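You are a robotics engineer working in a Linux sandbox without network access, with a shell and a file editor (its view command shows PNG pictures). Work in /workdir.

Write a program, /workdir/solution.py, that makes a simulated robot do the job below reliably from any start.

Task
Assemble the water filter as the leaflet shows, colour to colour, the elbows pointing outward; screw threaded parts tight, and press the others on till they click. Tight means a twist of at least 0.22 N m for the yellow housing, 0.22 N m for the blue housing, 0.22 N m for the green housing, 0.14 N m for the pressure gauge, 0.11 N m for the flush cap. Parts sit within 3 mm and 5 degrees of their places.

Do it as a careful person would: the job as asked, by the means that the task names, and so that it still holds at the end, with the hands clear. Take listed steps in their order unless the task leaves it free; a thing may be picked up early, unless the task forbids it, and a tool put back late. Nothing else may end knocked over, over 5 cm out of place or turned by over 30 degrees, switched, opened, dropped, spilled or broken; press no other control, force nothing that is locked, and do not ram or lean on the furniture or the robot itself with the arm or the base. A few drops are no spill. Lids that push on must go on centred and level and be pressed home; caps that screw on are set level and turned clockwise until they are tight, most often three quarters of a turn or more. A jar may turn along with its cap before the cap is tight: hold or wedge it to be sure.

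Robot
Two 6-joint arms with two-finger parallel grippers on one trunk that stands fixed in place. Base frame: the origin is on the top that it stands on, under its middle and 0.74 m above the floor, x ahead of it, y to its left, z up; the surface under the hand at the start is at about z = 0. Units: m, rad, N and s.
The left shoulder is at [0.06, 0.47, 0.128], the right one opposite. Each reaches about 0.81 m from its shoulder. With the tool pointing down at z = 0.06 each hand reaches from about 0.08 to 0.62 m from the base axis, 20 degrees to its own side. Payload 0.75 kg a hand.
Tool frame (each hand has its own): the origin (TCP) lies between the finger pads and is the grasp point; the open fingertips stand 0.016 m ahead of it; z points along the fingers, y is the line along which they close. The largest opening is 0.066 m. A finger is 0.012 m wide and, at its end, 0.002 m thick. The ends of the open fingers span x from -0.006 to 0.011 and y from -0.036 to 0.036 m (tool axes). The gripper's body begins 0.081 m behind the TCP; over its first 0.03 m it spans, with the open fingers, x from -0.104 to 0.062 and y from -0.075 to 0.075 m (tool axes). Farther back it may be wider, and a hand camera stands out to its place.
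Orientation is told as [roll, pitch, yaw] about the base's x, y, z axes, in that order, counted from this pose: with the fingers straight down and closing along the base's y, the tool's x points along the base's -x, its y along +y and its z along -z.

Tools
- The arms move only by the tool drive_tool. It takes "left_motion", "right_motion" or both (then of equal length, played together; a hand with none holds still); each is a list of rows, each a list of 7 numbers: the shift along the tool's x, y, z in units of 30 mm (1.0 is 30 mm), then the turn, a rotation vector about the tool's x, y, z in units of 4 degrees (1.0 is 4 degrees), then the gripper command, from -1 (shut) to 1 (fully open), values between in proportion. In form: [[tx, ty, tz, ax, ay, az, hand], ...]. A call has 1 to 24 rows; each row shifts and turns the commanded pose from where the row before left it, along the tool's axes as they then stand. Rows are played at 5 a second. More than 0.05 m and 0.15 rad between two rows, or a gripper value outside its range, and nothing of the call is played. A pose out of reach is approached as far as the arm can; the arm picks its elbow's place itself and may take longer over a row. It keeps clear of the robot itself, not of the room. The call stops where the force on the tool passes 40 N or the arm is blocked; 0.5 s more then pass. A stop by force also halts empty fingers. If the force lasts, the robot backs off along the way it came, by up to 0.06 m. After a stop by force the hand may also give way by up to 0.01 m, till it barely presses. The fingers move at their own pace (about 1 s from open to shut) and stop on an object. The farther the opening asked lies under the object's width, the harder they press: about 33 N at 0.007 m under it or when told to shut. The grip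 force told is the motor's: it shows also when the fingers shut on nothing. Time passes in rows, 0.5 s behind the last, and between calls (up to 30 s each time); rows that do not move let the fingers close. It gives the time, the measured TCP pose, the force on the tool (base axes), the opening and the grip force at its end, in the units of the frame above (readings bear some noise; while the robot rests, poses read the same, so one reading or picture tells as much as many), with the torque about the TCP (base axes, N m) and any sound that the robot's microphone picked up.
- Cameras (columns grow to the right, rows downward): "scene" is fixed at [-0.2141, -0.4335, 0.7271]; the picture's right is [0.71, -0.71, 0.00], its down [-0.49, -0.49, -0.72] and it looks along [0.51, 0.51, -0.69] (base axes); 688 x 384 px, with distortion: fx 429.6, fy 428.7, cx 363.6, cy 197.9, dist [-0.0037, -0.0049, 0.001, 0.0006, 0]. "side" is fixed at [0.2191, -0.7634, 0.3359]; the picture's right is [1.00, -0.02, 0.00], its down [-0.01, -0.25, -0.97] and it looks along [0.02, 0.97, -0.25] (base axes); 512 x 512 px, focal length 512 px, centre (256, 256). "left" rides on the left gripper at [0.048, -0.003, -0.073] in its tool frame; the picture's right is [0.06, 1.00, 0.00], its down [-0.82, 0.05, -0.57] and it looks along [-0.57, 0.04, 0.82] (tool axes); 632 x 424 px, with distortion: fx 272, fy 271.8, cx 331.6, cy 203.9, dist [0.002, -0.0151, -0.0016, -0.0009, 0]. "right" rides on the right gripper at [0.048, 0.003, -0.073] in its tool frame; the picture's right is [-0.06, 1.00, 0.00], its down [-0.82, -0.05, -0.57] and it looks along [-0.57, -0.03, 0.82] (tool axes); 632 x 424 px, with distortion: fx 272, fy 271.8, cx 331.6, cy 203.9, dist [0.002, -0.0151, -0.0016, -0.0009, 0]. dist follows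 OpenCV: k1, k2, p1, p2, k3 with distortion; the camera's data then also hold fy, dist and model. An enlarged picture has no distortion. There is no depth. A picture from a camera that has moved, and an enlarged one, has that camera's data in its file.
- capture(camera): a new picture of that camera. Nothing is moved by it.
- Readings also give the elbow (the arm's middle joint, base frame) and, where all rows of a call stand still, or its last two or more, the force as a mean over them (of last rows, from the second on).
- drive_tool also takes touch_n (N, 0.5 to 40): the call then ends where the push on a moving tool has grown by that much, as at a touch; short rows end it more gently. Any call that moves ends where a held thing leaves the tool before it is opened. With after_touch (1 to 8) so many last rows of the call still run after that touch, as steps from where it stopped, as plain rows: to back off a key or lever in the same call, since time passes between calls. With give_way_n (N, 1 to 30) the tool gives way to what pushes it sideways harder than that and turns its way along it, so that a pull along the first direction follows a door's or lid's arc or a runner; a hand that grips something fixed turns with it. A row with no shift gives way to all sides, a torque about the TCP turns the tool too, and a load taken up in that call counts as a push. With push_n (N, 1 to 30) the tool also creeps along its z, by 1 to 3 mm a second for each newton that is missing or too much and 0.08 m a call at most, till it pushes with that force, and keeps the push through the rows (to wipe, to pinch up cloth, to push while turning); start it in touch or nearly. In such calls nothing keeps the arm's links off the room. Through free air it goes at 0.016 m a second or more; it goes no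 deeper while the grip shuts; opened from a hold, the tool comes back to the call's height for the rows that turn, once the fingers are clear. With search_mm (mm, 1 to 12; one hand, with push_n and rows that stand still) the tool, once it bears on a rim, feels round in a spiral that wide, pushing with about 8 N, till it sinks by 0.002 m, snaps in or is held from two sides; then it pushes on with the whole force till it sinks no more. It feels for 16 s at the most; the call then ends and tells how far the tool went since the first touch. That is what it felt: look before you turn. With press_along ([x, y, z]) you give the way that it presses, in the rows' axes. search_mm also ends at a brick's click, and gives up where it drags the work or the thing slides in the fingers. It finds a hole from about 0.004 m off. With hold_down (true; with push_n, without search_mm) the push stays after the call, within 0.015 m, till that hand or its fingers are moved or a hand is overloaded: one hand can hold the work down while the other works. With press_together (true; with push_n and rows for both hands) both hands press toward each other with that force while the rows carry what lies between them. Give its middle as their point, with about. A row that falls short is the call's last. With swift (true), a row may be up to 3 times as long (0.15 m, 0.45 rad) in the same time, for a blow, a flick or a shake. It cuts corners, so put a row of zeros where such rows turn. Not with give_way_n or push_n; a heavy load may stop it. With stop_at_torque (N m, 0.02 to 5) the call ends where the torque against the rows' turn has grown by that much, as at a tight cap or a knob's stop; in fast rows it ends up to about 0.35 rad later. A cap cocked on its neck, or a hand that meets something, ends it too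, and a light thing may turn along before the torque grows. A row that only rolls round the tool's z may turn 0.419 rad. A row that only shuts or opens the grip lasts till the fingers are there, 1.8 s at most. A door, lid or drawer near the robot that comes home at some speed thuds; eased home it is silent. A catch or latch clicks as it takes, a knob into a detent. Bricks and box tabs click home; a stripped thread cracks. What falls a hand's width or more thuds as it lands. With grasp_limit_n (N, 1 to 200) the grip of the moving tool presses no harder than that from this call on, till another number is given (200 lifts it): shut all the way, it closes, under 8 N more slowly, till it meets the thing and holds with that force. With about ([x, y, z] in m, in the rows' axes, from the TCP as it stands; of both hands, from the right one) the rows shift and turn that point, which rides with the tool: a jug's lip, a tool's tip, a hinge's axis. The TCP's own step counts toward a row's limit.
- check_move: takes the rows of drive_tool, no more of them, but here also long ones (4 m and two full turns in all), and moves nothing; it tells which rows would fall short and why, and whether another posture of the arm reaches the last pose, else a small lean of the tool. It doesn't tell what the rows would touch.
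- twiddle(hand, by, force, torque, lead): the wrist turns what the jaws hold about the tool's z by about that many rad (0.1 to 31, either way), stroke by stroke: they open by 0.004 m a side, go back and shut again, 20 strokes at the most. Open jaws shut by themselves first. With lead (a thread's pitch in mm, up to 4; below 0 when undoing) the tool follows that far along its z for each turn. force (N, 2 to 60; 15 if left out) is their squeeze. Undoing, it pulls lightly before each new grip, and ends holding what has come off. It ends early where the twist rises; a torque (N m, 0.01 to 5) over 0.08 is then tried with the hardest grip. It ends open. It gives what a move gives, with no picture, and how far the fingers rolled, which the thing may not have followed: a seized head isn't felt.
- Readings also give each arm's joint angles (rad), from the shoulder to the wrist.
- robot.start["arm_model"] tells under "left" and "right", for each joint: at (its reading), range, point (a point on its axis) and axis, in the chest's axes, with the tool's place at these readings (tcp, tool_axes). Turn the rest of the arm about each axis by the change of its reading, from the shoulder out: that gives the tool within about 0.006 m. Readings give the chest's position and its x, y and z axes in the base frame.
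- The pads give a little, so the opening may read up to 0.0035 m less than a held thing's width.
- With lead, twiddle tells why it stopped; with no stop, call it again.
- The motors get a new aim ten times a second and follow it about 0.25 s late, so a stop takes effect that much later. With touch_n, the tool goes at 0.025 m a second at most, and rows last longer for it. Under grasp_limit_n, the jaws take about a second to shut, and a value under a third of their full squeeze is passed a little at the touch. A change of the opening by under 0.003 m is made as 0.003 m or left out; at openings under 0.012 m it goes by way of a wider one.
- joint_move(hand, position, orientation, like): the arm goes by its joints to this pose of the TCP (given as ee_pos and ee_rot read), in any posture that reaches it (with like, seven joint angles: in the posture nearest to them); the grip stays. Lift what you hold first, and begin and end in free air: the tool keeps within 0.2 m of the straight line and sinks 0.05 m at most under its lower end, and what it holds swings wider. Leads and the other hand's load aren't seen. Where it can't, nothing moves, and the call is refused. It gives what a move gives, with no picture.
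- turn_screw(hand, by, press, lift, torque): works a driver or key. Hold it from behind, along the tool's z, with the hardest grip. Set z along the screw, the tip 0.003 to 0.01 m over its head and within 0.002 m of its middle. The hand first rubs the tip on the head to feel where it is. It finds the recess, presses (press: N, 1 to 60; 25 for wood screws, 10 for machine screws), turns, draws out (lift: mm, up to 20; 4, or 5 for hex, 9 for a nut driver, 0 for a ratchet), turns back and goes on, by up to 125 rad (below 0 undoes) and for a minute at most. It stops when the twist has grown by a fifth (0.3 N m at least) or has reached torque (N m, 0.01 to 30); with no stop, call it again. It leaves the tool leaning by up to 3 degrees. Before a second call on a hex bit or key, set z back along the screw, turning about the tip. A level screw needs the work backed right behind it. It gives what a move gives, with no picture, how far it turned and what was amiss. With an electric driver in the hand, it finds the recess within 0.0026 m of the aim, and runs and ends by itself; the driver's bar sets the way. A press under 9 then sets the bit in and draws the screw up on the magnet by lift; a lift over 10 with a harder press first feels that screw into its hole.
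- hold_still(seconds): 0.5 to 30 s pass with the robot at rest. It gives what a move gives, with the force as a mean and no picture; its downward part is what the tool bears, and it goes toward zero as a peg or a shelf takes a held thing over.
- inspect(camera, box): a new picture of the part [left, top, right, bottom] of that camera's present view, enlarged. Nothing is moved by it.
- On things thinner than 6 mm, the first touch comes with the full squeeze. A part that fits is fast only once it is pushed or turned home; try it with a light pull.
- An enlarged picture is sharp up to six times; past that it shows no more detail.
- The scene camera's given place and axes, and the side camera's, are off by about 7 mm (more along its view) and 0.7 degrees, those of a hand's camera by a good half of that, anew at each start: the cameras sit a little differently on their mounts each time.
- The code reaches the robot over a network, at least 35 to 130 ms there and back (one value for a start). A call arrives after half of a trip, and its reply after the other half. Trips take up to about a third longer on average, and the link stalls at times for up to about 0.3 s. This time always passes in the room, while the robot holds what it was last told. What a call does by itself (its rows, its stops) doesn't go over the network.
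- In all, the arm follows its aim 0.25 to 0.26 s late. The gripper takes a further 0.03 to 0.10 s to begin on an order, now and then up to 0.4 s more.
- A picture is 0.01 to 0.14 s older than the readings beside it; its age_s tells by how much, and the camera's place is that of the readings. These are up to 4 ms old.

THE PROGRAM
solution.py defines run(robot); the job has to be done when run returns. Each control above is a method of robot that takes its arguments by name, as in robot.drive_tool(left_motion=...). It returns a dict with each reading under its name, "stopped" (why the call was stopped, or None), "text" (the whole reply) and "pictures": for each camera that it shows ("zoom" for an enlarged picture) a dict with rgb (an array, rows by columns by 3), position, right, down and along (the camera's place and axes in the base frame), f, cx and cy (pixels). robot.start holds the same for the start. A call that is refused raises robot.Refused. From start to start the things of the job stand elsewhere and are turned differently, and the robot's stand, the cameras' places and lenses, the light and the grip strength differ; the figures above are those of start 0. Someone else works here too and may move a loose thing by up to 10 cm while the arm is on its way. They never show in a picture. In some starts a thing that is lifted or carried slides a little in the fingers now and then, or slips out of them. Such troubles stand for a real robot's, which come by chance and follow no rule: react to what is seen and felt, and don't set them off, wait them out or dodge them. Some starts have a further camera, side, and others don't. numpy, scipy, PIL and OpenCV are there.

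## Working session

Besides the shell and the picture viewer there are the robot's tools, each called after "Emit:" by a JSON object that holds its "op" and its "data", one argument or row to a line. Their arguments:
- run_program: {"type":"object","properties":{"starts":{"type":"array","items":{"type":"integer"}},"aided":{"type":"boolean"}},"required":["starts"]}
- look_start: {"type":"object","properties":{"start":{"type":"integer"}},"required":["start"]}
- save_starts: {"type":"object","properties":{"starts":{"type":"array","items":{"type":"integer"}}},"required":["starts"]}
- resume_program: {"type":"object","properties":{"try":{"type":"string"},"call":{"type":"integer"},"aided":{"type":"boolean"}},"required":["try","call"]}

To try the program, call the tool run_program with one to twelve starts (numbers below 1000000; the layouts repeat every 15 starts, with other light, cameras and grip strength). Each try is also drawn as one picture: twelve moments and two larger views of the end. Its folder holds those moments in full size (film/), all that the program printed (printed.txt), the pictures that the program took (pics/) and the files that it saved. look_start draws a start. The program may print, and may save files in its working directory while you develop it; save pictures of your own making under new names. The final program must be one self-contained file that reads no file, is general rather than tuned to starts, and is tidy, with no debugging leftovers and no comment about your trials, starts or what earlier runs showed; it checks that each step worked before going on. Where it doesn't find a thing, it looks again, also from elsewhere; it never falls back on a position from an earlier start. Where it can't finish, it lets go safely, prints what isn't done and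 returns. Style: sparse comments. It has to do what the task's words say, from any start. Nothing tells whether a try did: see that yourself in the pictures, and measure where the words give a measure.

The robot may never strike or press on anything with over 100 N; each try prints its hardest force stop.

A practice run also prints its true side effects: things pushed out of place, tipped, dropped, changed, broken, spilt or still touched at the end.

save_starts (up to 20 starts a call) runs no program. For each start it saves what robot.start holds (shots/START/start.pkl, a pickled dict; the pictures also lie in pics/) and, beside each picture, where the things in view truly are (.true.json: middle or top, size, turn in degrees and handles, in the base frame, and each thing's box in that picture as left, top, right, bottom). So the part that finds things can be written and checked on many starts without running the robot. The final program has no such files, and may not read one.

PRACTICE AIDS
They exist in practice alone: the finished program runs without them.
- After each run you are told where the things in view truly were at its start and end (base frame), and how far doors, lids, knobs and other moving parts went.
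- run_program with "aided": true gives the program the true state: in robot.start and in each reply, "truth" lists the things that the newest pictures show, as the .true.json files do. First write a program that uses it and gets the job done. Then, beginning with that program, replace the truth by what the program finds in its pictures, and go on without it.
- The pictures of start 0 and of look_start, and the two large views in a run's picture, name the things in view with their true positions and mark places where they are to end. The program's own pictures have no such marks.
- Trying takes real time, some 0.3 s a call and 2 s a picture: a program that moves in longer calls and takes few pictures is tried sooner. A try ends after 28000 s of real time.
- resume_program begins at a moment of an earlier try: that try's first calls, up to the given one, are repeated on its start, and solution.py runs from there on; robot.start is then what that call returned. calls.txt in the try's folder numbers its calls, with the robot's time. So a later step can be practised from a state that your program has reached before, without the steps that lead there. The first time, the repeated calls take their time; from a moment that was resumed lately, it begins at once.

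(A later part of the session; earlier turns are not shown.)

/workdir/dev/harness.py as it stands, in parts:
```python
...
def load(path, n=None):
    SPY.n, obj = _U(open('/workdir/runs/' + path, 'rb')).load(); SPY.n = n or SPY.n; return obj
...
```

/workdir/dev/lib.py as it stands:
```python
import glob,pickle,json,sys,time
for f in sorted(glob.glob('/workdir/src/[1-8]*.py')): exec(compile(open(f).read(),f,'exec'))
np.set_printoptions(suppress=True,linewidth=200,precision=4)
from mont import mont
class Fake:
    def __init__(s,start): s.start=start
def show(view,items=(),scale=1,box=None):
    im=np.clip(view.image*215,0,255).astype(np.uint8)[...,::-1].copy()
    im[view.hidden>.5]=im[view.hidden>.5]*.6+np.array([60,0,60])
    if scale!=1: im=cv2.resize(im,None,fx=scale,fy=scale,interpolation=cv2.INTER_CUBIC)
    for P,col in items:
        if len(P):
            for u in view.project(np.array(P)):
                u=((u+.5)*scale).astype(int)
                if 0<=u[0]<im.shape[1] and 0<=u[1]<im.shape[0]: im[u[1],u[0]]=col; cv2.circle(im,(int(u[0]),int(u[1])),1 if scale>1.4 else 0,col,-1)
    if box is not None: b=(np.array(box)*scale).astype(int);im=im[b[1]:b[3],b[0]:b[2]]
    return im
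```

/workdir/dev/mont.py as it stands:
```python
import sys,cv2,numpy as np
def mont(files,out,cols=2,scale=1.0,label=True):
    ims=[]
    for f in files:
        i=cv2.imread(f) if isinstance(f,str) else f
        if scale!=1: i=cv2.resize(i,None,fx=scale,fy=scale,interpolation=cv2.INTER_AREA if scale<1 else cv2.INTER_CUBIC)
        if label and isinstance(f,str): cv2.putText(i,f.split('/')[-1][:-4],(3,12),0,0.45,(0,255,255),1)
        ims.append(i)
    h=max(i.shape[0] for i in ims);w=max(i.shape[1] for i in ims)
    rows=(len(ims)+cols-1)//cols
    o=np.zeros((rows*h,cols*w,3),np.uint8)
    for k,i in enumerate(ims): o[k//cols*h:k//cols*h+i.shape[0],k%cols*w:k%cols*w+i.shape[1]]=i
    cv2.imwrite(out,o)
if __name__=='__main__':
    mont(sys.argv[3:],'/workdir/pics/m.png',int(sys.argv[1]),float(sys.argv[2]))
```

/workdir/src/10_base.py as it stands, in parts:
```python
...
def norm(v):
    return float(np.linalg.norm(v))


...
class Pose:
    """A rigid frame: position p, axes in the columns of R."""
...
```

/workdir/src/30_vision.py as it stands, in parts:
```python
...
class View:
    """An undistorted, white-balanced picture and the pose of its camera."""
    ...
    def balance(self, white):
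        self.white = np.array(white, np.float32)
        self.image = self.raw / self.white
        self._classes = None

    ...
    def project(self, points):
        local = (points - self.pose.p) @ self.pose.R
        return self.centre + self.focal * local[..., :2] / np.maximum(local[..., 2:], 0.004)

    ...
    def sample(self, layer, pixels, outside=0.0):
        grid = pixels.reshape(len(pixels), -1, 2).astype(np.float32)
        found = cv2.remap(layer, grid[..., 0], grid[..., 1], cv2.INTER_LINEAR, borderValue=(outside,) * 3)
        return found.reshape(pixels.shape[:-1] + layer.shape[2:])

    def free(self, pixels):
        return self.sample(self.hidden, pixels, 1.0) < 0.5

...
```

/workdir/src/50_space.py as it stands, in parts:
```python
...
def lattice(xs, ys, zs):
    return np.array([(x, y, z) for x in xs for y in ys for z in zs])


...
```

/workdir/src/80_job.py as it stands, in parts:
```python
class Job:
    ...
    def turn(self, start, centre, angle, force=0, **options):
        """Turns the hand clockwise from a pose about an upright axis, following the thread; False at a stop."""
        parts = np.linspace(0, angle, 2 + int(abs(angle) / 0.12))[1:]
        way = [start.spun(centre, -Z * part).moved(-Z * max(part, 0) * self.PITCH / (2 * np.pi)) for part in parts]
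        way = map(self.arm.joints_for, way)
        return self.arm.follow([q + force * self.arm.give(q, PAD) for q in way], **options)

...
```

Emit:
{"op": "run_program", "data": {
  "starts": [1,2,3,4,5,6,7],
  "aided": true
}}

```text
start 1: the program ran to its end; ended at 102 s after 72 calls; force stops 0; side effects: none; picture: runs/041_start1/film.png
truly, at the start (base frame, m): seal ring middle [0.421, 0.106, 0.029], turned -91.0 degrees; seal ring middle [0.42, 0.018, 0.029], turned -91.0 degrees; seal ring middle [0.418, -0.07, 0.029], turned -91.0 degrees; yellow cartridge middle [0.438, 0.328, 0.05], turned -97.0 degrees; yellow housing middle [0.426, -0.273, 0.063], turned -107.0 degrees; vent cap middle [0.155, -0.08, 0.009], turned -75.0 degrees; blue cartridge middle [0.344, 0.391, 0.05], turned -95.0 degrees; blue housing middle [0.437, -0.164, 0.063], turned -84.0 degrees; vent cap middle [0.148, -0.19, 0.009], turned -118.0 degrees; green cartridge middle [0.448, 0.265, 0.05], turned -92.0 degrees; green housing middle [0.318, -0.204, 0.063], turned -99.0 degrees; vent cap middle [0.189, -0.236, 0.009], turned -116.0 degrees; orange elbow middle [0.354, 0.271, 0.019], turned 154.0 degrees; teal elbow middle [0.318, 0.33, 0.019], turned -18.0 degrees; tap grip middle [0.153, 0.207, 0.015], turned -31.0 degrees; pressure gauge middle [0.202, 0.346, 0.016], turned -88.0 degrees
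truly, at the end (base frame, m): seal ring middle [0.421, 0.106, 0.029], turned -91.0 degrees; seal ring middle [0.42, 0.018, 0.029], turned -91.0 degrees; seal ring middle [0.418, -0.07, 0.029], turned -91.0 degrees; yellow cartridge middle [0.438, 0.328, 0.05], turned -97.0 degrees; yellow housing middle [0.426, -0.273, 0.063], turned -107.0 degrees; vent cap middle [0.155, -0.08, 0.009], turned -75.0 degrees; blue cartridge middle [0.344, 0.391, 0.05], turned -95.0 degrees; blue housing middle [0.437, -0.164, 0.063], turned -84.0 degrees; vent cap middle [0.148, -0.19, 0.009], turned -118.0 degrees; green cartridge middle [0.448, 0.265, 0.05], turned -92.0 degrees; green housing middle [0.318, -0.204, 0.063], turned -99.0 degrees; vent cap middle [0.189, -0.236, 0.009], turned -116.0 degrees; orange elbow middle [0.354, 0.271, 0.019], turned 154.0 degrees; teal elbow middle [0.318, 0.33, 0.019], turned -18.0 degrees; tap grip middle [0.153, 0.207, 0.015], turned -31.0 degrees; pressure gauge middle [0.202, 0.346, 0.016], turned -88.0 degrees

start 2: the program ran to its end; ended at 103 s after 74 calls; force stops 0; side effects: none; picture: runs/041_start2/film.png
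truly, at the start (base frame, m): seal ring middle [0.428, 0.116, 0.029], turned -91.0 degrees; seal ring middle [0.426, 0.028, 0.029], turned -91.0 degrees; seal ring middle [0.425, -0.06, 0.029], turned -91.0 degrees; yellow cartridge middle [0.397, 0.316, 0.05], turned -78.0 degrees; yellow housing middle [0.453, -0.302, 0.063], turned -56.0 degrees; vent cap middle [0.216, -0.155, 0.009], turned -74.0 degrees; blue cartridge middle [0.488, 0.315, 0.05], turned -90.0 degrees; blue housing middle [0.408, -0.178, 0.063], turned -106.0 degrees; vent cap middle [0.164, -0.188, 0.009], turned -54.0 degrees; green cartridge middle [0.471, 0.259, 0.05], turned -76.0 degrees; green housing middle [0.31, -0.196, 0.063], turned -79.0 degrees; vent cap middle [0.295, -0.311, 0.009], turned -70.0 degrees; orange elbow middle [0.406, 0.228, 0.019], turned 157.0 degrees; teal elbow middle [0.312, 0.316, 0.019], turned 3.0 degrees; tap grip middle [0.228, 0.239, 0.015], turned -12.0 degrees; pressure gauge middle [0.146, 0.249, 0.016], turned -79.0 degrees
truly, at the end (base frame, m): seal ring middle [0.428, 0.116, 0.029], turned -91.0 degrees; seal ring middle [0.426, 0.028, 0.029], turned -91.0 degrees; seal ring middle [0.425, -0.06, 0.029], turned -91.0 degrees; yellow cartridge middle [0.397, 0.316, 0.05], turned -78.0 degrees; yellow housing middle [0.453, -0.302, 0.063], turned -56.0 degrees; vent cap middle [0.216, -0.155, 0.009], turned -74.0 degrees; blue cartridge middle [0.488, 0.315, 0.05], turned -90.0 degrees; blue housing middle [0.408, -0.178, 0.063], turned -106.0 degrees; vent cap middle [0.164, -0.188, 0.009], turned -54.0 degrees; green cartridge middle [0.471, 0.259, 0.05], turned -76.0 degrees; green housing middle [0.31, -0.196, 0.063], turned -79.0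 degrees; vent cap middle [0.295, -0.311, 0.009], turned -70.0 degrees; orange elbow middle [0.406, 0.228, 0.019], turned 157.0 degrees; teal elbow middle [0.312, 0.316, 0.019], turned 3.0 degrees; tap grip middle [0.228, 0.239, 0.015], turned -12.0 degrees; pressure gauge middle [0.146, 0.249, 0.016], turned -79.0 degrees

start 3: the program ran to its end; ended at 109 s after 78 calls; force stops 0; side effects: none; picture: runs/041_start3/film.png
truly, at the start (base frame, m): seal ring middle [0.407, 0.071, 0.029], turned -89.0 degrees; seal ring middle [0.409, -0.017, 0.029], turned -89.0 degrees; seal ring middle [0.41, -0.105, 0.029], turned -89.0 degrees; yellow cartridge middle [0.378, 0.265, 0.05], turned -91.0 degrees; yellow housing middle [0.448, -0.307, 0.063], turned -109.0 degrees; vent cap middle [0.196, -0.171, 0.009], turned -98.0 degrees; blue cartridge middle [0.511, 0.38, 0.05], turned -69.0 degrees; blue housing middle [0.409, -0.188, 0.063], turned -98.0 degrees; vent cap middle [0.153, -0.207, 0.009], turned -81.0 degrees; green cartridge middle [0.411, 0.198, 0.05], turned -87.0 degrees; green housing middle [0.309, -0.214, 0.063], turned -106.0 degrees; vent cap middle [0.15, -0.283, 0.009], turned -118.0 degrees; orange elbow middle [0.418, 0.143, 0.019], turned 178.0 degrees; teal elbow middle [0.313, 0.256, 0.019], turned -33.0 degrees; tap grip middle [0.227, 0.265, 0.015], turned 19.0 degrees; pressure gauge middle [0.158, 0.226, 0.016], turned -91.0 degrees
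truly, at the end (base frame, m): seal ring middle [0.407, 0.071, 0.029], turned -89.0 degrees; seal ring middle [0.409, -0.017, 0.029], turned -89.0 degrees; seal ring middle [0.41, -0.105, 0.029], turned -89.0 degrees; yellow cartridge middle [0.378, 0.265, 0.05], turned -91.0 degrees; yellow housing middle [0.448, -0.307, 0.063], turned -109.0 degrees; vent cap middle [0.196, -0.171, 0.009], turned -98.0 degrees; blue cartridge middle [0.511, 0.38, 0.05], turned -69.0 degrees; blue housing middle [0.409, -0.188, 0.063], turned -98.0 degrees; vent cap middle [0.153, -0.207, 0.009], turned -81.0 degrees; green cartridge middle [0.411, 0.198, 0.05], turned -87.0 degrees; green housing middle [0.309, -0.214, 0.063], turned -106.0 degrees; vent cap middle [0.15, -0.283, 0.009], turned -118.0 degrees; orange elbow middle [0.418, 0.143, 0.019], turned 178.0 degrees; teal elbow middle [0.313, 0.256, 0.019], turned -33.0 degrees; tap grip middle [0.227, 0.265, 0.015], turned 19.0 degrees; pressure gauge middle [0.158, 0.226, 0.016], turned -91.0 degrees

start 4: the program ran to its end; ended at 103 s after 74 calls; force stops 0; side effects: none; picture: runs/041_start4/film.png
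truly, at the start (base frame, m): seal ring middle [0.445, 0.124, 0.029], turned -93.0 degrees; seal ring middle [0.44, 0.036, 0.029], turned -93.0 degrees; seal ring middle [0.436, -0.052, 0.029], turned -93.0 degrees; yellow cartridge middle [0.516, 0.308, 0.05], turned -56.0 degrees; yellow housing middle [0.413, -0.29, 0.063], turned -59.0 degrees; vent cap middle [0.178, -0.155, 0.009], turned -88.0 degrees; blue cartridge middle [0.382, 0.419, 0.05], turned -112.0 degrees; blue housing middle [0.435, -0.158, 0.063], turned -64.0 degrees; vent cap middle [0.207, -0.216, 0.009], turned -75.0 degrees; green cartridge middle [0.403, 0.246, 0.05], turned -118.0 degrees; green housing middle [0.311, -0.192, 0.063], turned -85.0 degrees; vent cap middle [0.149, -0.273, 0.009], turned -57.0 degrees; orange elbow middle [0.337, 0.238, 0.019], turned 174.0 degrees; teal elbow middle [0.273, 0.341, 0.019], turned -7.0 degrees; tap grip middle [0.209, 0.29, 0.015], turned 27.0 degrees; pressure gauge middle [0.144, 0.337, 0.016], turned -117.0 degrees
truly, at the end (base frame, m): seal ring middle [0.445, 0.124, 0.029], turned -93.0 degrees; seal ring middle [0.44, 0.036, 0.029], turned -93.0 degrees; seal ring middle [0.436, -0.052, 0.029], turned -93.0 degrees; yellow cartridge middle [0.516, 0.308, 0.05], turned -56.0 degrees; yellow housing middle [0.413, -0.29, 0.063], turned -59.0 degrees; vent cap middle [0.178, -0.155, 0.009], turned -88.0 degrees; blue cartridge middle [0.382, 0.419, 0.05], turned -112.0 degrees; blue housing middle [0.435, -0.158, 0.063], turned -64.0 degrees; vent cap middle [0.207, -0.216, 0.009], turned -75.0 degrees; green cartridge middle [0.403, 0.246, 0.05], turned -118.0 degrees; green housing middle [0.311, -0.192, 0.063], turned -85.0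 degrees; vent cap middle [0.149, -0.273, 0.009], turned -57.0 degrees; orange elbow middle [0.337, 0.238, 0.019], turned 174.0 degrees; teal elbow middle [0.273, 0.341, 0.019], turned -7.0 degrees; tap grip middle [0.209, 0.29, 0.015], turned 27.0 degrees; pressure gauge middle [0.144, 0.337, 0.016], turned -117.0 degrees

start 5: the program ran to its end; ended at 114 s after 82 calls; force stops 0; side effects: none; picture: runs/041_start5/film.png
truly, at the start (base frame, m): seal ring middle [0.415, 0.117, 0.029], turned -88.0 degrees; seal ring middle [0.417, 0.029, 0.029], turned -88.0 degrees; seal ring middle [0.42, -0.059, 0.029], turned -88.0 degrees; yellow cartridge middle [0.425, 0.337, 0.05], turned -86.0 degrees; yellow housing middle [0.499, -0.182, 0.063], turned -95.0 degrees; vent cap middle [0.139, -0.113, 0.009], turned -117.0 degrees; blue cartridge middle [0.31, 0.397, 0.05], turned -74.0 degrees; blue housing middle [0.41, -0.219, 0.063], turned -107.0 degrees; vent cap middle [0.324, -0.239, 0.009], turned -59.0 degrees; green cartridge middle [0.421, 0.244, 0.05], turned -66.0 degrees; green housing middle [0.313, -0.175, 0.063], turned -112.0 degrees; vent cap middle [0.181, -0.253, 0.009], turned -55.0 degrees; orange elbow middle [0.316, 0.299, 0.019], turned -176.0 degrees; teal elbow middle [0.199, 0.328, 0.019], turned 18.0 degrees; tap grip middle [0.344, 0.241, 0.015], turned 7.0 degrees; pressure gauge middle [0.158, 0.221, 0.016], turned -63.0 degrees
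truly, at the end (base frame, m): seal ring middle [0.415, 0.117, 0.029], turned -88.0 degrees; seal ring middle [0.417, 0.029, 0.029], turned -88.0 degrees; seal ring middle [0.42, -0.059, 0.029], turned -88.0 degrees; yellow cartridge middle [0.425, 0.337, 0.05], turned -86.0 degrees; yellow housing middle [0.499, -0.182, 0.063], turned -95.0 degrees; vent cap middle [0.139, -0.113, 0.009], turned -117.0 degrees; blue cartridge middle [0.31, 0.397, 0.05], turned -74.0 degrees; blue housing middle [0.41, -0.219, 0.063], turned -107.0 degrees; vent cap middle [0.324, -0.239, 0.009], turned -59.0 degrees; green cartridge middle [0.421, 0.244, 0.05], turned -66.0 degrees; green housing middle [0.313, -0.175, 0.063], turned -112.0 degrees; vent cap middle [0.181, -0.253, 0.009], turned -55.0 degrees; orange elbow middle [0.316, 0.299, 0.019], turned -176.0 degrees; teal elbow middle [0.199, 0.328, 0.019], turned 18.0 degrees; tap grip middle [0.344, 0.241, 0.015], turned 7.0 degrees; pressure gauge middle [0.158, 0.221, 0.016], turned -63.0 degrees

start 6: the program ran to its end; ended at 105 s after 73 calls; force stops 0; side effects: none; picture: runs/041_start6/film.png
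truly, at the start (base frame, m): seal ring middle [0.422, 0.154, 0.029], turned -77.0 degrees; seal ring middle [0.442, 0.068, 0.029], turned -77.0 degrees; seal ring middle [0.461, -0.018, 0.029], turned -77.0 degrees; yellow cartridge middle [0.403, 0.361, 0.05], turned -109.0 degrees; yellow housing middle [0.545, -0.158, 0.063], turned -74.0 degrees; vent cap middle [0.154, -0.083, 0.009], turned -65.0 degrees; blue cartridge middle [0.264, 0.342, 0.05], turned -124.0 degrees; blue housing middle [0.454, -0.214, 0.063], turned -113.0 degrees; vent cap middle [0.368, -0.246, 0.009], turned -98.0 degrees; green cartridge middle [0.484, 0.233, 0.05], turned -83.0 degrees; green housing middle [0.337, -0.183, 0.063], turned -62.0 degrees; vent cap middle [0.24, -0.167, 0.009], turned -70.0 degrees; orange elbow middle [0.307, 0.28, 0.019], turned -157.0 degrees; teal elbow middle [0.413, 0.257, 0.019], turned 25.0 degrees; tap grip middle [0.16, 0.16, 0.015], turned 11.0 degrees; pressure gauge middle [0.131, 0.238, 0.016], turned -120.0 degrees
truly, at the end (base frame, m): seal ring middle [0.422, 0.154, 0.029], turned -77.0 degrees; seal ring middle [0.442, 0.068, 0.029], turned -77.0 degrees; seal ring middle [0.461, -0.018, 0.029], turned -77.0 degrees; yellow cartridge middle [0.403, 0.361, 0.05], turned -109.0 degrees; yellow housing middle [0.545, -0.158, 0.063], turned -74.0 degrees; vent cap middle [0.154, -0.083, 0.009], turned -65.0 degrees; blue cartridge middle [0.264, 0.342, 0.05], turned -124.0 degrees; blue housing middle [0.454, -0.214, 0.063], turned -113.0 degrees; vent cap middle [0.368, -0.246, 0.009], turned -98.0 degrees; green cartridge middle [0.484, 0.233, 0.05], turned -83.0 degrees; green housing middle [0.337, -0.183, 0.063], turned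 -62.0 degrees; vent cap middle [0.24, -0.167, 0.009], turned -70.0 degrees; orange elbow middle [0.307, 0.28, 0.019], turned -157.0 degrees; teal elbow middle [0.413, 0.257, 0.019], turned 25.0 degrees; tap grip middle [0.16, 0.16, 0.015], turned 11.0 degrees; pressure gauge middle [0.131, 0.238, 0.016], turned -120.0 degrees

start 7: the program ran to its end; ended at 104 s after 72 calls; force stops 0; side effects: none; picture: runs/041_start7/film.png
truly, at the start (base frame, m): seal ring middle [0.442, 0.184, 0.029], turned -85.0 degrees; seal ring middle [0.449, 0.096, 0.029], turned -85.0 degrees; seal ring middle [0.456, 0.009, 0.029], turned -85.0 degrees; yellow cartridge middle [0.384, 0.266, 0.05], turned -100.0 degrees; yellow housing middle [0.409, -0.278, 0.063], turned -113.0 degrees; vent cap middle [0.161, -0.107, 0.009], turned -109.0 degrees; blue cartridge middle [0.501, 0.378, 0.05], turned -117.0 degrees; blue housing middle [0.483, -0.098, 0.063], turned -79.0 degrees; vent cap middle [0.179, -0.238, 0.009], turned -94.0 degrees; green cartridge middle [0.456, 0.267, 0.05], turned -74.0 degrees; green housing middle [0.35, -0.172, 0.063], turned -111.0 degrees; vent cap middle [0.304, -0.31, 0.009], turned -127.0 degrees; orange elbow middle [0.32, 0.277, 0.019], turned 165.0 degrees; teal elbow middle [0.324, 0.355, 0.019], turned -9.0 degrees; tap grip middle [0.218, 0.266, 0.015], turned 10.0 degrees; pressure gauge middle [0.106, 0.29, 0.016], turned -117.0 degrees
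truly, at the end (base frame, m): seal ring middle [0.442, 0.184, 0.029], turned -85.0 degrees; seal ring middle [0.449, 0.096, 0.029], turned -85.0 degrees; seal ring middle [0.456, 0.009, 0.029], turned -85.0 degrees; yellow cartridge middle [0.384, 0.266, 0.05], turned -100.0 degrees; yellow housing middle [0.409, -0.278, 0.063], turned -113.0 degrees; vent cap middle [0.161, -0.107, 0.009], turned -109.0 degrees; blue cartridge middle [0.501, 0.378, 0.05], turned -117.0 degrees; blue housing middle [0.483, -0.098, 0.063], turned -79.0 degrees; vent cap middle [0.179, -0.238, 0.009], turned -94.0 degrees; green cartridge middle [0.456, 0.267, 0.05], turned -74.0 degrees; green housing middle [0.35, -0.172, 0.063], turned -111.0 degrees; vent cap middle [0.304, -0.31, 0.009], turned -127.0 degrees; orange elbow middle [0.32, 0.277, 0.019], turned 165.0 degrees; teal elbow middle [0.324, 0.355, 0.019], turned -9.0 degrees; tap grip middle [0.218, 0.266, 0.015], turned 10.0 degrees; pressure gauge middle [0.106, 0.29, 0.016], turned -117.0 degrees
```

Emit:
{"op": "run_program", "data": {
  "starts": [8,9,10,11,12,13,14],
  "aided": true
}}

```text
start 8: the program ran to its end; ended at 112 s after 75 calls; force stops 0; side effects: none; picture: runs/042_start8/film.png
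truly, at the start (base frame, m): seal ring middle [0.422, 0.083, 0.029], turned -94.0 degrees; seal ring middle [0.415, -0.005, 0.029], turned -94.0 degrees; seal ring middle [0.409, -0.092, 0.029], turned -94.0 degrees; yellow cartridge middle [0.39, 0.348, 0.05], turned -54.0 degrees; yellow housing middle [0.449, -0.277, 0.063], turned -111.0 degrees; vent cap middle [0.196, -0.196, 0.009], turned -91.0 degrees; blue cartridge middle [0.435, 0.418, 0.05], turned -114.0 degrees; blue housing middle [0.409, -0.193, 0.063], turned -79.0 degrees; vent cap middle [0.191, -0.155, 0.009], turned -111.0 degrees; green cartridge middle [0.444, 0.162, 0.05], turned -84.0 degrees; green housing middle [0.321, -0.217, 0.063], turned -85.0 degrees; vent cap middle [0.244, -0.198, 0.009], turned -75.0 degrees; orange elbow middle [0.324, 0.252, 0.019], turned -177.0 degrees; teal elbow middle [0.458, 0.253, 0.019], turned -23.0 degrees; tap grip middle [0.138, 0.156, 0.015], turned 24.0 degrees; pressure gauge middle [0.15, 0.347, 0.016], turned -99.0 degrees
truly, at the end (base frame, m): seal ring middle [0.422, 0.083, 0.029], turned -94.0 degrees; seal ring middle [0.415, -0.005, 0.029], turned -94.0 degrees; seal ring middle [0.409, -0.092, 0.029], turned -94.0 degrees; yellow cartridge middle [0.39, 0.348, 0.05], turned -54.0 degrees; yellow housing middle [0.449, -0.277, 0.063], turned -111.0 degrees; vent cap middle [0.196, -0.196, 0.009], turned -91.0 degrees; blue cartridge middle [0.435, 0.418, 0.05], turned -114.0 degrees; blue housing middle [0.409, -0.193, 0.063], turned -79.0 degrees; vent cap middle [0.191, -0.155, 0.009], turned -111.0 degrees; green cartridge middle [0.444, 0.162, 0.05], turned -84.0 degrees; green housing middle [0.321, -0.217, 0.063], turned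 -85.0 degrees; vent cap middle [0.244, -0.198, 0.009], turned -75.0 degrees; orange elbow middle [0.324, 0.252, 0.019], turned -177.0 degrees; teal elbow middle [0.458, 0.253, 0.019], turned -23.0 degrees; tap grip middle [0.138, 0.156, 0.015], turned 24.0 degrees; pressure gauge middle [0.15, 0.347, 0.016], turned -99.0 degrees

start 9: the program ran to its end; ended at 111 s after 76 calls; force stops 0; side effects: none; picture: runs/042_start9/film.png
truly, at the start (base frame, m): seal ring middle [0.469, 0.162, 0.029], turned -97.0 degrees; seal ring middle [0.459, 0.074, 0.029], turned -97.0 degrees; seal ring middle [0.449, -0.013, 0.029], turned -97.0 degrees; yellow cartridge middle [0.433, 0.334, 0.05], turned -84.0 degrees; yellow housing middle [0.41, -0.27, 0.063], turned -71.0 degrees; vent cap middle [0.137, -0.116, 0.009], turned -97.0 degrees; blue cartridge middle [0.523, 0.296, 0.05], turned -95.0 degrees; blue housing middle [0.423, -0.12, 0.063], turned -73.0 degrees; vent cap middle [0.262, -0.245, 0.009], turned -114.0 degrees; green cartridge middle [0.402, 0.262, 0.05], turned -98.0 degrees; green housing middle [0.324, -0.21, 0.063], turned -106.0 degrees; vent cap middle [0.212, -0.286, 0.009], turned -60.0 degrees; orange elbow middle [0.331, 0.255, 0.019], turned -173.0 degrees; teal elbow middle [0.354, 0.352, 0.019], turned -14.0 degrees; tap grip middle [0.136, 0.164, 0.015], turned -12.0 degrees; pressure gauge middle [0.177, 0.255, 0.016], turned -67.0 degrees
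truly, at the end (base frame, m): seal ring middle [0.469, 0.162, 0.029], turned -97.0 degrees; seal ring middle [0.459, 0.074, 0.029], turned -97.0 degrees; seal ring middle [0.449, -0.013, 0.029], turned -97.0 degrees; yellow cartridge middle [0.433, 0.334, 0.05], turned -84.0 degrees; yellow housing middle [0.41, -0.27, 0.063], turned -71.0 degrees; vent cap middle [0.137, -0.116, 0.009], turned -97.0 degrees; blue cartridge middle [0.523, 0.296, 0.05], turned -95.0 degrees; blue housing middle [0.423, -0.12, 0.063], turned -73.0 degrees; vent cap middle [0.262, -0.245, 0.009], turned -114.0 degrees; green cartridge middle [0.402, 0.262, 0.05], turned -98.0 degrees; green housing middle [0.324, -0.21, 0.063], turned -106.0 degrees; vent cap middle [0.212, -0.286, 0.009], turned -60.0 degrees; orange elbow middle [0.331, 0.255, 0.019], turned -173.0 degrees; teal elbow middle [0.354, 0.352, 0.019], turned -14.0 degrees; tap grip middle [0.136, 0.164, 0.015], turned -12.0 degrees; pressure gauge middle [0.177, 0.255, 0.016], turned -67.0 degrees

start 10: the program ran to its end; ended at 110 s after 78 calls; force stops 0; side effects: none; picture: runs/042_start10/film.png
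truly, at the start (base frame, m): seal ring middle [0.433, 0.15, 0.029], turned -97.0 degrees; seal ring middle [0.422, 0.063, 0.029], turned -97.0 degrees; seal ring middle [0.412, -0.025, 0.029], turned -97.0 degrees; yellow cartridge middle [0.464, 0.27, 0.05], turned -82.0 degrees; yellow housing middle [0.452, -0.29, 0.063], turned -73.0 degrees; vent cap middle [0.131, -0.096, 0.009], turned -127.0 degrees; blue cartridge middle [0.412, 0.405, 0.05], turned -122.0 degrees; blue housing middle [0.411, -0.2, 0.063], turned -108.0 degrees; vent cap middle [0.287, -0.232, 0.009], turned -113.0 degrees; green cartridge middle [0.387, 0.237, 0.05], turned -90.0 degrees; green housing middle [0.306, -0.173, 0.063], turned -83.0 degrees; vent cap middle [0.128, -0.303, 0.009], turned -87.0 degrees; orange elbow middle [0.32, 0.239, 0.019], turned -176.0 degrees; teal elbow middle [0.318, 0.344, 0.019], turned -19.0 degrees; tap grip middle [0.158, 0.273, 0.015], turned -27.0 degrees; pressure gauge middle [0.232, 0.326, 0.016], turned -91.0 degrees
truly, at the end (base frame, m): seal ring middle [0.433, 0.15, 0.029], turned -97.0 degrees; seal ring middle [0.422, 0.063, 0.029], turned -97.0 degrees; seal ring middle [0.412, -0.025, 0.029], turned -97.0 degrees; yellow cartridge middle [0.464, 0.27, 0.05], turned -82.0 degrees; yellow housing middle [0.452, -0.29, 0.063], turned -73.0 degrees; vent cap middle [0.131, -0.096, 0.009], turned -127.0 degrees; blue cartridge middle [0.412, 0.405, 0.05], turned -122.0 degrees; blue housing middle [0.411, -0.2, 0.063], turned -108.0 degrees; vent cap middle [0.287, -0.232, 0.009], turned -113.0 degrees; green cartridge middle [0.387, 0.237, 0.05], turned -90.0 degrees; green housing middle [0.306, -0.173, 0.063], turned -83.0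 degrees; vent cap middle [0.128, -0.303, 0.009], turned -87.0 degrees; orange elbow middle [0.32, 0.239, 0.019], turned -176.0 degrees; teal elbow middle [0.318, 0.344, 0.019], turned -19.0 degrees; tap grip middle [0.158, 0.273, 0.015], turned -27.0 degrees; pressure gauge middle [0.232, 0.326, 0.016], turned -91.0 degrees

start 11: the program ran to its end; ended at 104 s after 76 calls; force stops 0; side effects: none; picture: runs/042_start11/film.png
truly, at the start (base frame, m): seal ring middle [0.417, 0.123, 0.029], turned -76.0 degrees; seal ring middle [0.438, 0.037, 0.029], turned -76.0 degrees; seal ring middle [0.459, -0.048, 0.029], turned -76.0 degrees; yellow cartridge middle [0.504, 0.203, 0.05], turned -103.0 degrees; yellow housing middle [0.51, -0.256, 0.063], turned -69.0 degrees; vent cap middle [0.297, -0.182, 0.009], turned -77.0 degrees; blue cartridge middle [0.48, 0.348, 0.05], turned -106.0 degrees; blue housing middle [0.463, -0.146, 0.063], turned -63.0 degrees; vent cap middle [0.289, -0.236, 0.009], turned -114.0 degrees; green cartridge middle [0.444, 0.224, 0.05], turned -72.0 degrees; green housing middle [0.37, -0.222, 0.063], turned -118.0 degrees; vent cap middle [0.204, -0.166, 0.009], turned -70.0 degrees; orange elbow middle [0.357, 0.248, 0.019], turned -151.0 degrees; teal elbow middle [0.376, 0.367, 0.019], turned 9.0 degrees; tap grip middle [0.218, 0.286, 0.015], turned -31.0 degrees; pressure gauge middle [0.111, 0.269, 0.016], turned -75.0 degrees
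truly, at the end (base frame, m): seal ring middle [0.417, 0.123, 0.029], turned -76.0 degrees; seal ring middle [0.438, 0.037, 0.029], turned -76.0 degrees; seal ring middle [0.459, -0.048, 0.029], turned -76.0 degrees; yellow cartridge middle [0.504, 0.203, 0.05], turned -103.0 degrees; yellow housing middle [0.51, -0.256, 0.063], turned -69.0 degrees; vent cap middle [0.297, -0.182, 0.009], turned -77.0 degrees; blue cartridge middle [0.48, 0.348, 0.05], turned -106.0 degrees; blue housing middle [0.463, -0.146, 0.063], turned -63.0 degrees; vent cap middle [0.289, -0.236, 0.009], turned -114.0 degrees; green cartridge middle [0.444, 0.224, 0.05], turned -72.0 degrees; green housing middle [0.37, -0.222, 0.063], turned -118.0 degrees; vent cap middle [0.204, -0.166, 0.009], turned -70.0 degrees; orange elbow middle [0.357, 0.248, 0.019], turned -151.0 degrees; teal elbow middle [0.376, 0.367, 0.019], turned 9.0 degrees; tap grip middle [0.218, 0.286, 0.015], turned -31.0 degrees; pressure gauge middle [0.111, 0.269, 0.016], turned -75.0 degrees

start 12: the program ran to its end; ended at 112 s after 76 calls; force stops 0; side effects: none; picture: runs/042_start12/film.png
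truly, at the start (base frame, m): seal ring middle [0.407, 0.108, 0.029], turned -84.0 degrees; seal ring middle [0.416, 0.02, 0.029], turned -84.0 degrees; seal ring middle [0.425, -0.068, 0.029], turned -84.0 degrees; yellow cartridge middle [0.387, 0.294, 0.05], turned -90.0 degrees; yellow housing middle [0.501, -0.281, 0.063], turned -108.0 degrees; vent cap middle [0.113, -0.05, 0.009], turned -96.0 degrees; blue cartridge middle [0.45, 0.347, 0.05], turned -78.0 degrees; blue housing middle [0.409, -0.157, 0.063], turned -79.0 degrees; vent cap middle [0.199, -0.168, 0.009], turned -110.0 degrees; green cartridge middle [0.442, 0.234, 0.05], turned -120.0 degrees; green housing middle [0.31, -0.216, 0.063], turned -112.0 degrees; vent cap middle [0.148, -0.158, 0.009], turned -81.0 degrees; orange elbow middle [0.264, 0.307, 0.019], turned -178.0 degrees; teal elbow middle [0.301, 0.383, 0.019], turned -7.0 degrees; tap grip middle [0.32, 0.244, 0.015], turned 16.0 degrees; pressure gauge middle [0.141, 0.196, 0.016], turned -112.0 degrees
truly, at the end (base frame, m): seal ring middle [0.407, 0.108, 0.029], turned -84.0 degrees; seal ring middle [0.416, 0.02, 0.029], turned -84.0 degrees; seal ring middle [0.425, -0.068, 0.029], turned -84.0 degrees; yellow cartridge middle [0.387, 0.294, 0.05], turned -90.0 degrees; yellow housing middle [0.501, -0.281, 0.063], turned -108.0 degrees; vent cap middle [0.113, -0.05, 0.009], turned -96.0 degrees; blue cartridge middle [0.45, 0.347, 0.05], turned -78.0 degrees; blue housing middle [0.409, -0.157, 0.063], turned -79.0 degrees; vent cap middle [0.199, -0.168, 0.009], turned -110.0 degrees; green cartridge middle [0.442, 0.234, 0.05], turned -120.0 degrees; green housing middle [0.31, -0.216, 0.063], turned -112.0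 degrees; vent cap middle [0.148, -0.158, 0.009], turned -81.0 degrees; orange elbow middle [0.264, 0.307, 0.019], turned -178.0 degrees; teal elbow middle [0.301, 0.383, 0.019], turned -7.0 degrees; tap grip middle [0.32, 0.244, 0.015], turned 16.0 degrees; pressure gauge middle [0.141, 0.196, 0.016], turned -112.0 degrees

start 13: the program ran to its end; ended at 102 s after 73 calls; force stops 0; side effects: none; picture: runs/042_start13/film.png
truly, at the start (base frame, m): seal ring middle [0.421, 0.099, 0.029], turned -82.0 degrees; seal ring middle [0.434, 0.012, 0.029], turned -82.0 degrees; seal ring middle [0.446, -0.075, 0.029], turned -82.0 degrees; yellow cartridge middle [0.333, 0.393, 0.05], turned -97.0 degrees; yellow housing middle [0.548, -0.145, 0.063], turned -52.0 degrees; vent cap middle [0.138, -0.09, 0.009], turned -77.0 degrees; blue cartridge middle [0.261, 0.336, 0.05], turned -122.0 degrees; blue housing middle [0.42, -0.178, 0.063], turned -98.0 degrees; vent cap middle [0.146, -0.15, 0.009], turned -59.0 degrees; green cartridge middle [0.401, 0.24, 0.05], turned -76.0 degrees; green housing middle [0.332, -0.225, 0.063], turned -98.0 degrees; vent cap middle [0.318, -0.16, 0.009], turned -101.0 degrees; orange elbow middle [0.415, 0.172, 0.019], turned -161.0 degrees; teal elbow middle [0.398, 0.335, 0.019], turned 6.0 degrees; tap grip middle [0.161, 0.165, 0.015], turned 12.0 degrees; pressure gauge middle [0.124, 0.26, 0.016], turned -73.0 degrees
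truly, at the end (base frame, m): seal ring middle [0.421, 0.099, 0.029], turned -82.0 degrees; seal ring middle [0.434, 0.012, 0.029], turned -82.0 degrees; seal ring middle [0.446, -0.075, 0.029], turned -82.0 degrees; yellow cartridge middle [0.333, 0.393, 0.05], turned -97.0 degrees; yellow housing middle [0.548, -0.145, 0.063], turned -52.0 degrees; vent cap middle [0.138, -0.09, 0.009], turned -77.0 degrees; blue cartridge middle [0.261, 0.336, 0.05], turned -122.0 degrees; blue housing middle [0.42, -0.178, 0.063], turned -98.0 degrees; vent cap middle [0.146, -0.15, 0.009], turned -59.0 degrees; green cartridge middle [0.401, 0.24, 0.05], turned -76.0 degrees; green housing middle [0.332, -0.225, 0.063], turned -98.0 degrees; vent cap middle [0.318, -0.16, 0.009], turned -101.0 degrees; orange elbow middle [0.415, 0.172, 0.019], turned -161.0 degrees; teal elbow middle [0.398, 0.335, 0.019], turned 6.0 degrees; tap grip middle [0.161, 0.165, 0.015], turned 12.0 degrees; pressure gauge middle [0.124, 0.26, 0.016], turned -73.0 degrees

start 14: the program ran to its end; ended at 109 s after 75 calls; force stops 0; side effects: none; picture: runs/042_start14/film.png
truly, at the start (base frame, m): seal ring middle [0.419, 0.086, 0.029], turned -90.0 degrees; seal ring middle [0.42, -0.002, 0.029], turned -90.0 degrees; seal ring middle [0.42, -0.09, 0.029], turned -90.0 degrees; yellow cartridge middle [0.377, 0.339, 0.05], turned -108.0 degrees; yellow housing middle [0.512, -0.228, 0.063], turned -119.0 degrees; vent cap middle [0.141, -0.097, 0.009], turned -60.0 degrees; blue cartridge middle [0.425, 0.394, 0.05], turned -87.0 degrees; blue housing middle [0.424, -0.222, 0.063], turned -87.0 degrees; vent cap middle [0.195, -0.162, 0.009], turned -107.0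 degrees; green cartridge middle [0.385, 0.244, 0.05], turned -113.0 degrees; green housing middle [0.338, -0.213, 0.063], turned -110.0 degrees; vent cap middle [0.139, -0.183, 0.009], turned -110.0 degrees; orange elbow middle [0.295, 0.265, 0.019], turned 170.0 degrees; teal elbow middle [0.447, 0.26, 0.019], turned -8.0 degrees; tap grip middle [0.125, 0.131, 0.015], turned -15.0 degrees; pressure gauge middle [0.219, 0.32, 0.016], turned -112.0 degrees
truly, at the end (base frame, m): seal ring middle [0.419, 0.086, 0.029], turned -90.0 degrees; seal ring middle [0.42, -0.002, 0.029], turned -90.0 degrees; seal ring middle [0.42, -0.09, 0.029], turned -90.0 degrees; yellow cartridge middle [0.377, 0.339, 0.05], turned -108.0 degrees; yellow housing middle [0.512, -0.228, 0.063], turned -119.0 degrees; vent cap middle [0.141, -0.097, 0.009], turned -60.0 degrees; blue cartridge middle [0.425, 0.394, 0.05], turned -87.0 degrees; blue housing middle [0.424, -0.222, 0.063], turned -87.0 degrees; vent cap middle [0.195, -0.162, 0.009], turned -107.0 degrees; green cartridge middle [0.385, 0.244, 0.05], turned -113.0 degrees; green housing middle [0.338, -0.213, 0.063], turned -110.0 degrees; vent cap middle [0.139, -0.183, 0.009], turned -110.0 degrees; orange elbow middle [0.295, 0.265, 0.019], turned 170.0 degrees; teal elbow middle [0.447, 0.26, 0.019], turned -8.0 degrees; tap grip middle [0.125, 0.131, 0.015], turned -15.0 degrees; pressure gauge middle [0.219, 0.32, 0.016], turned -112.0 degrees
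```

```bash
cd /workdir; ls -d runs/04[1-9]*; ls runs/*/survey.pkl | wc -l; grep -h -E 'False|None|drive_tool' runs/04[1-9]*/log.txt | cut -c1-200
```

```text
runs/041_start1
runs/041_start2
runs/041_start3
runs/041_start4
runs/041_start5
runs/041_start6
runs/041_start7
runs/042_start10
runs/042_start11
runs/042_start12
runs/042_start13
runs/042_start14
runs/042_start8
runs/042_start9
15
```

```bash
cd /workdir; cat > dev/sv.py <<'E'
import sys; sys.path.insert(0,'/workdir/dev')
from lib import *
def mkview(d):
    v=View.__new__(View); v.raw=d['raw'].astype(np.float32); v.size=np.array(v.raw.shape[1::-1]); v.focal,v.centre=d['focal'],d['centre']
    v.balance(d['white']); v.hidden=d['hidden'].astype(np.float32)
    v.pose=Pose(d['p'],d['R']) if 'p2' not in d else Pose(d['p2'],d['R2']); v.kind=d.get('kind'); v.side=d.get('side'); return v
def survey(st):
    D=pickle.load(open(glob.glob(f'/workdir/runs/04[0-2]_start{st}/survey.pkl')[0],'rb'))
    T={}
    for t in D['truth']:
        for x in (t if isinstance(t,list) else t['things']): T[(x['name'],tuple(x['centre']))]=x
    return [mkview(d) for d in D['views']],Pose(D['mp'],D['mR']),list(T.values()),D
def tpose(t):
    y=np.radians(t['yaw'])+{'orange elbow':np.pi,'tap grip':np.pi/2}.get(t['name'],0)
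    return Pose([*t['centre'][:2],t['foot_top_z'][0]],turn(Z*y))@Pose(-X*.006*('elbow' in t['name']))
if __name__=='__main__':
    out=[]
    for st in map(int,sys.argv[1:]):
        V,M,T,D=survey(st)
        print(st,len(V),[(t['centre'],round(norm(np.array(t['centre'][:2])-(.06,.47)),3)) for t in T if t['name']=='flush cap'])
        G=lattice(np.arange(.72,-.1,-.002),np.arange(.56,-.56,-.002),[0.02]).reshape(410,560,3)
        S=0;W=0
        for v in V:
            px=v.project(G); w=v.free(px); S=S+v.sample(v.image,px)*w[...,None]; W=W+w
        im=np.clip(S/np.maximum(W,1)[...,None]*215,0,255).astype(np.uint8)[...,::-1].copy(); im[W<3]//=2; out.append(im)
    mont(out,'/workdir/pics/m.png',2)
E
python3 dev/sv.py 0 3 6 9; python3 - <<'E'
import sys; sys.path.insert(0,'/workdir/dev')
from sv import *
for st in range(15):
    V,M,T,D=survey(st); print(st,len(V),len(T),[(t['centre'],round(norm(np.array(t['centre'][:2])-(.06,.47)),3)) for t in T if t['name']=='flush cap'])
E
```

```text
0 32 []
3 32 []
6 32 []
9 32 []
0 32 16 []
1 32 16 []
2 32 16 []
3 32 16 []
4 32 16 []
5 32 16 []
6 32 16 []
7 32 16 []
8 32 16 []
9 32 16 []
10 32 16 []
11 32 16 []
12 32 16 []
13 32 16 []
14 32 16 []
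```

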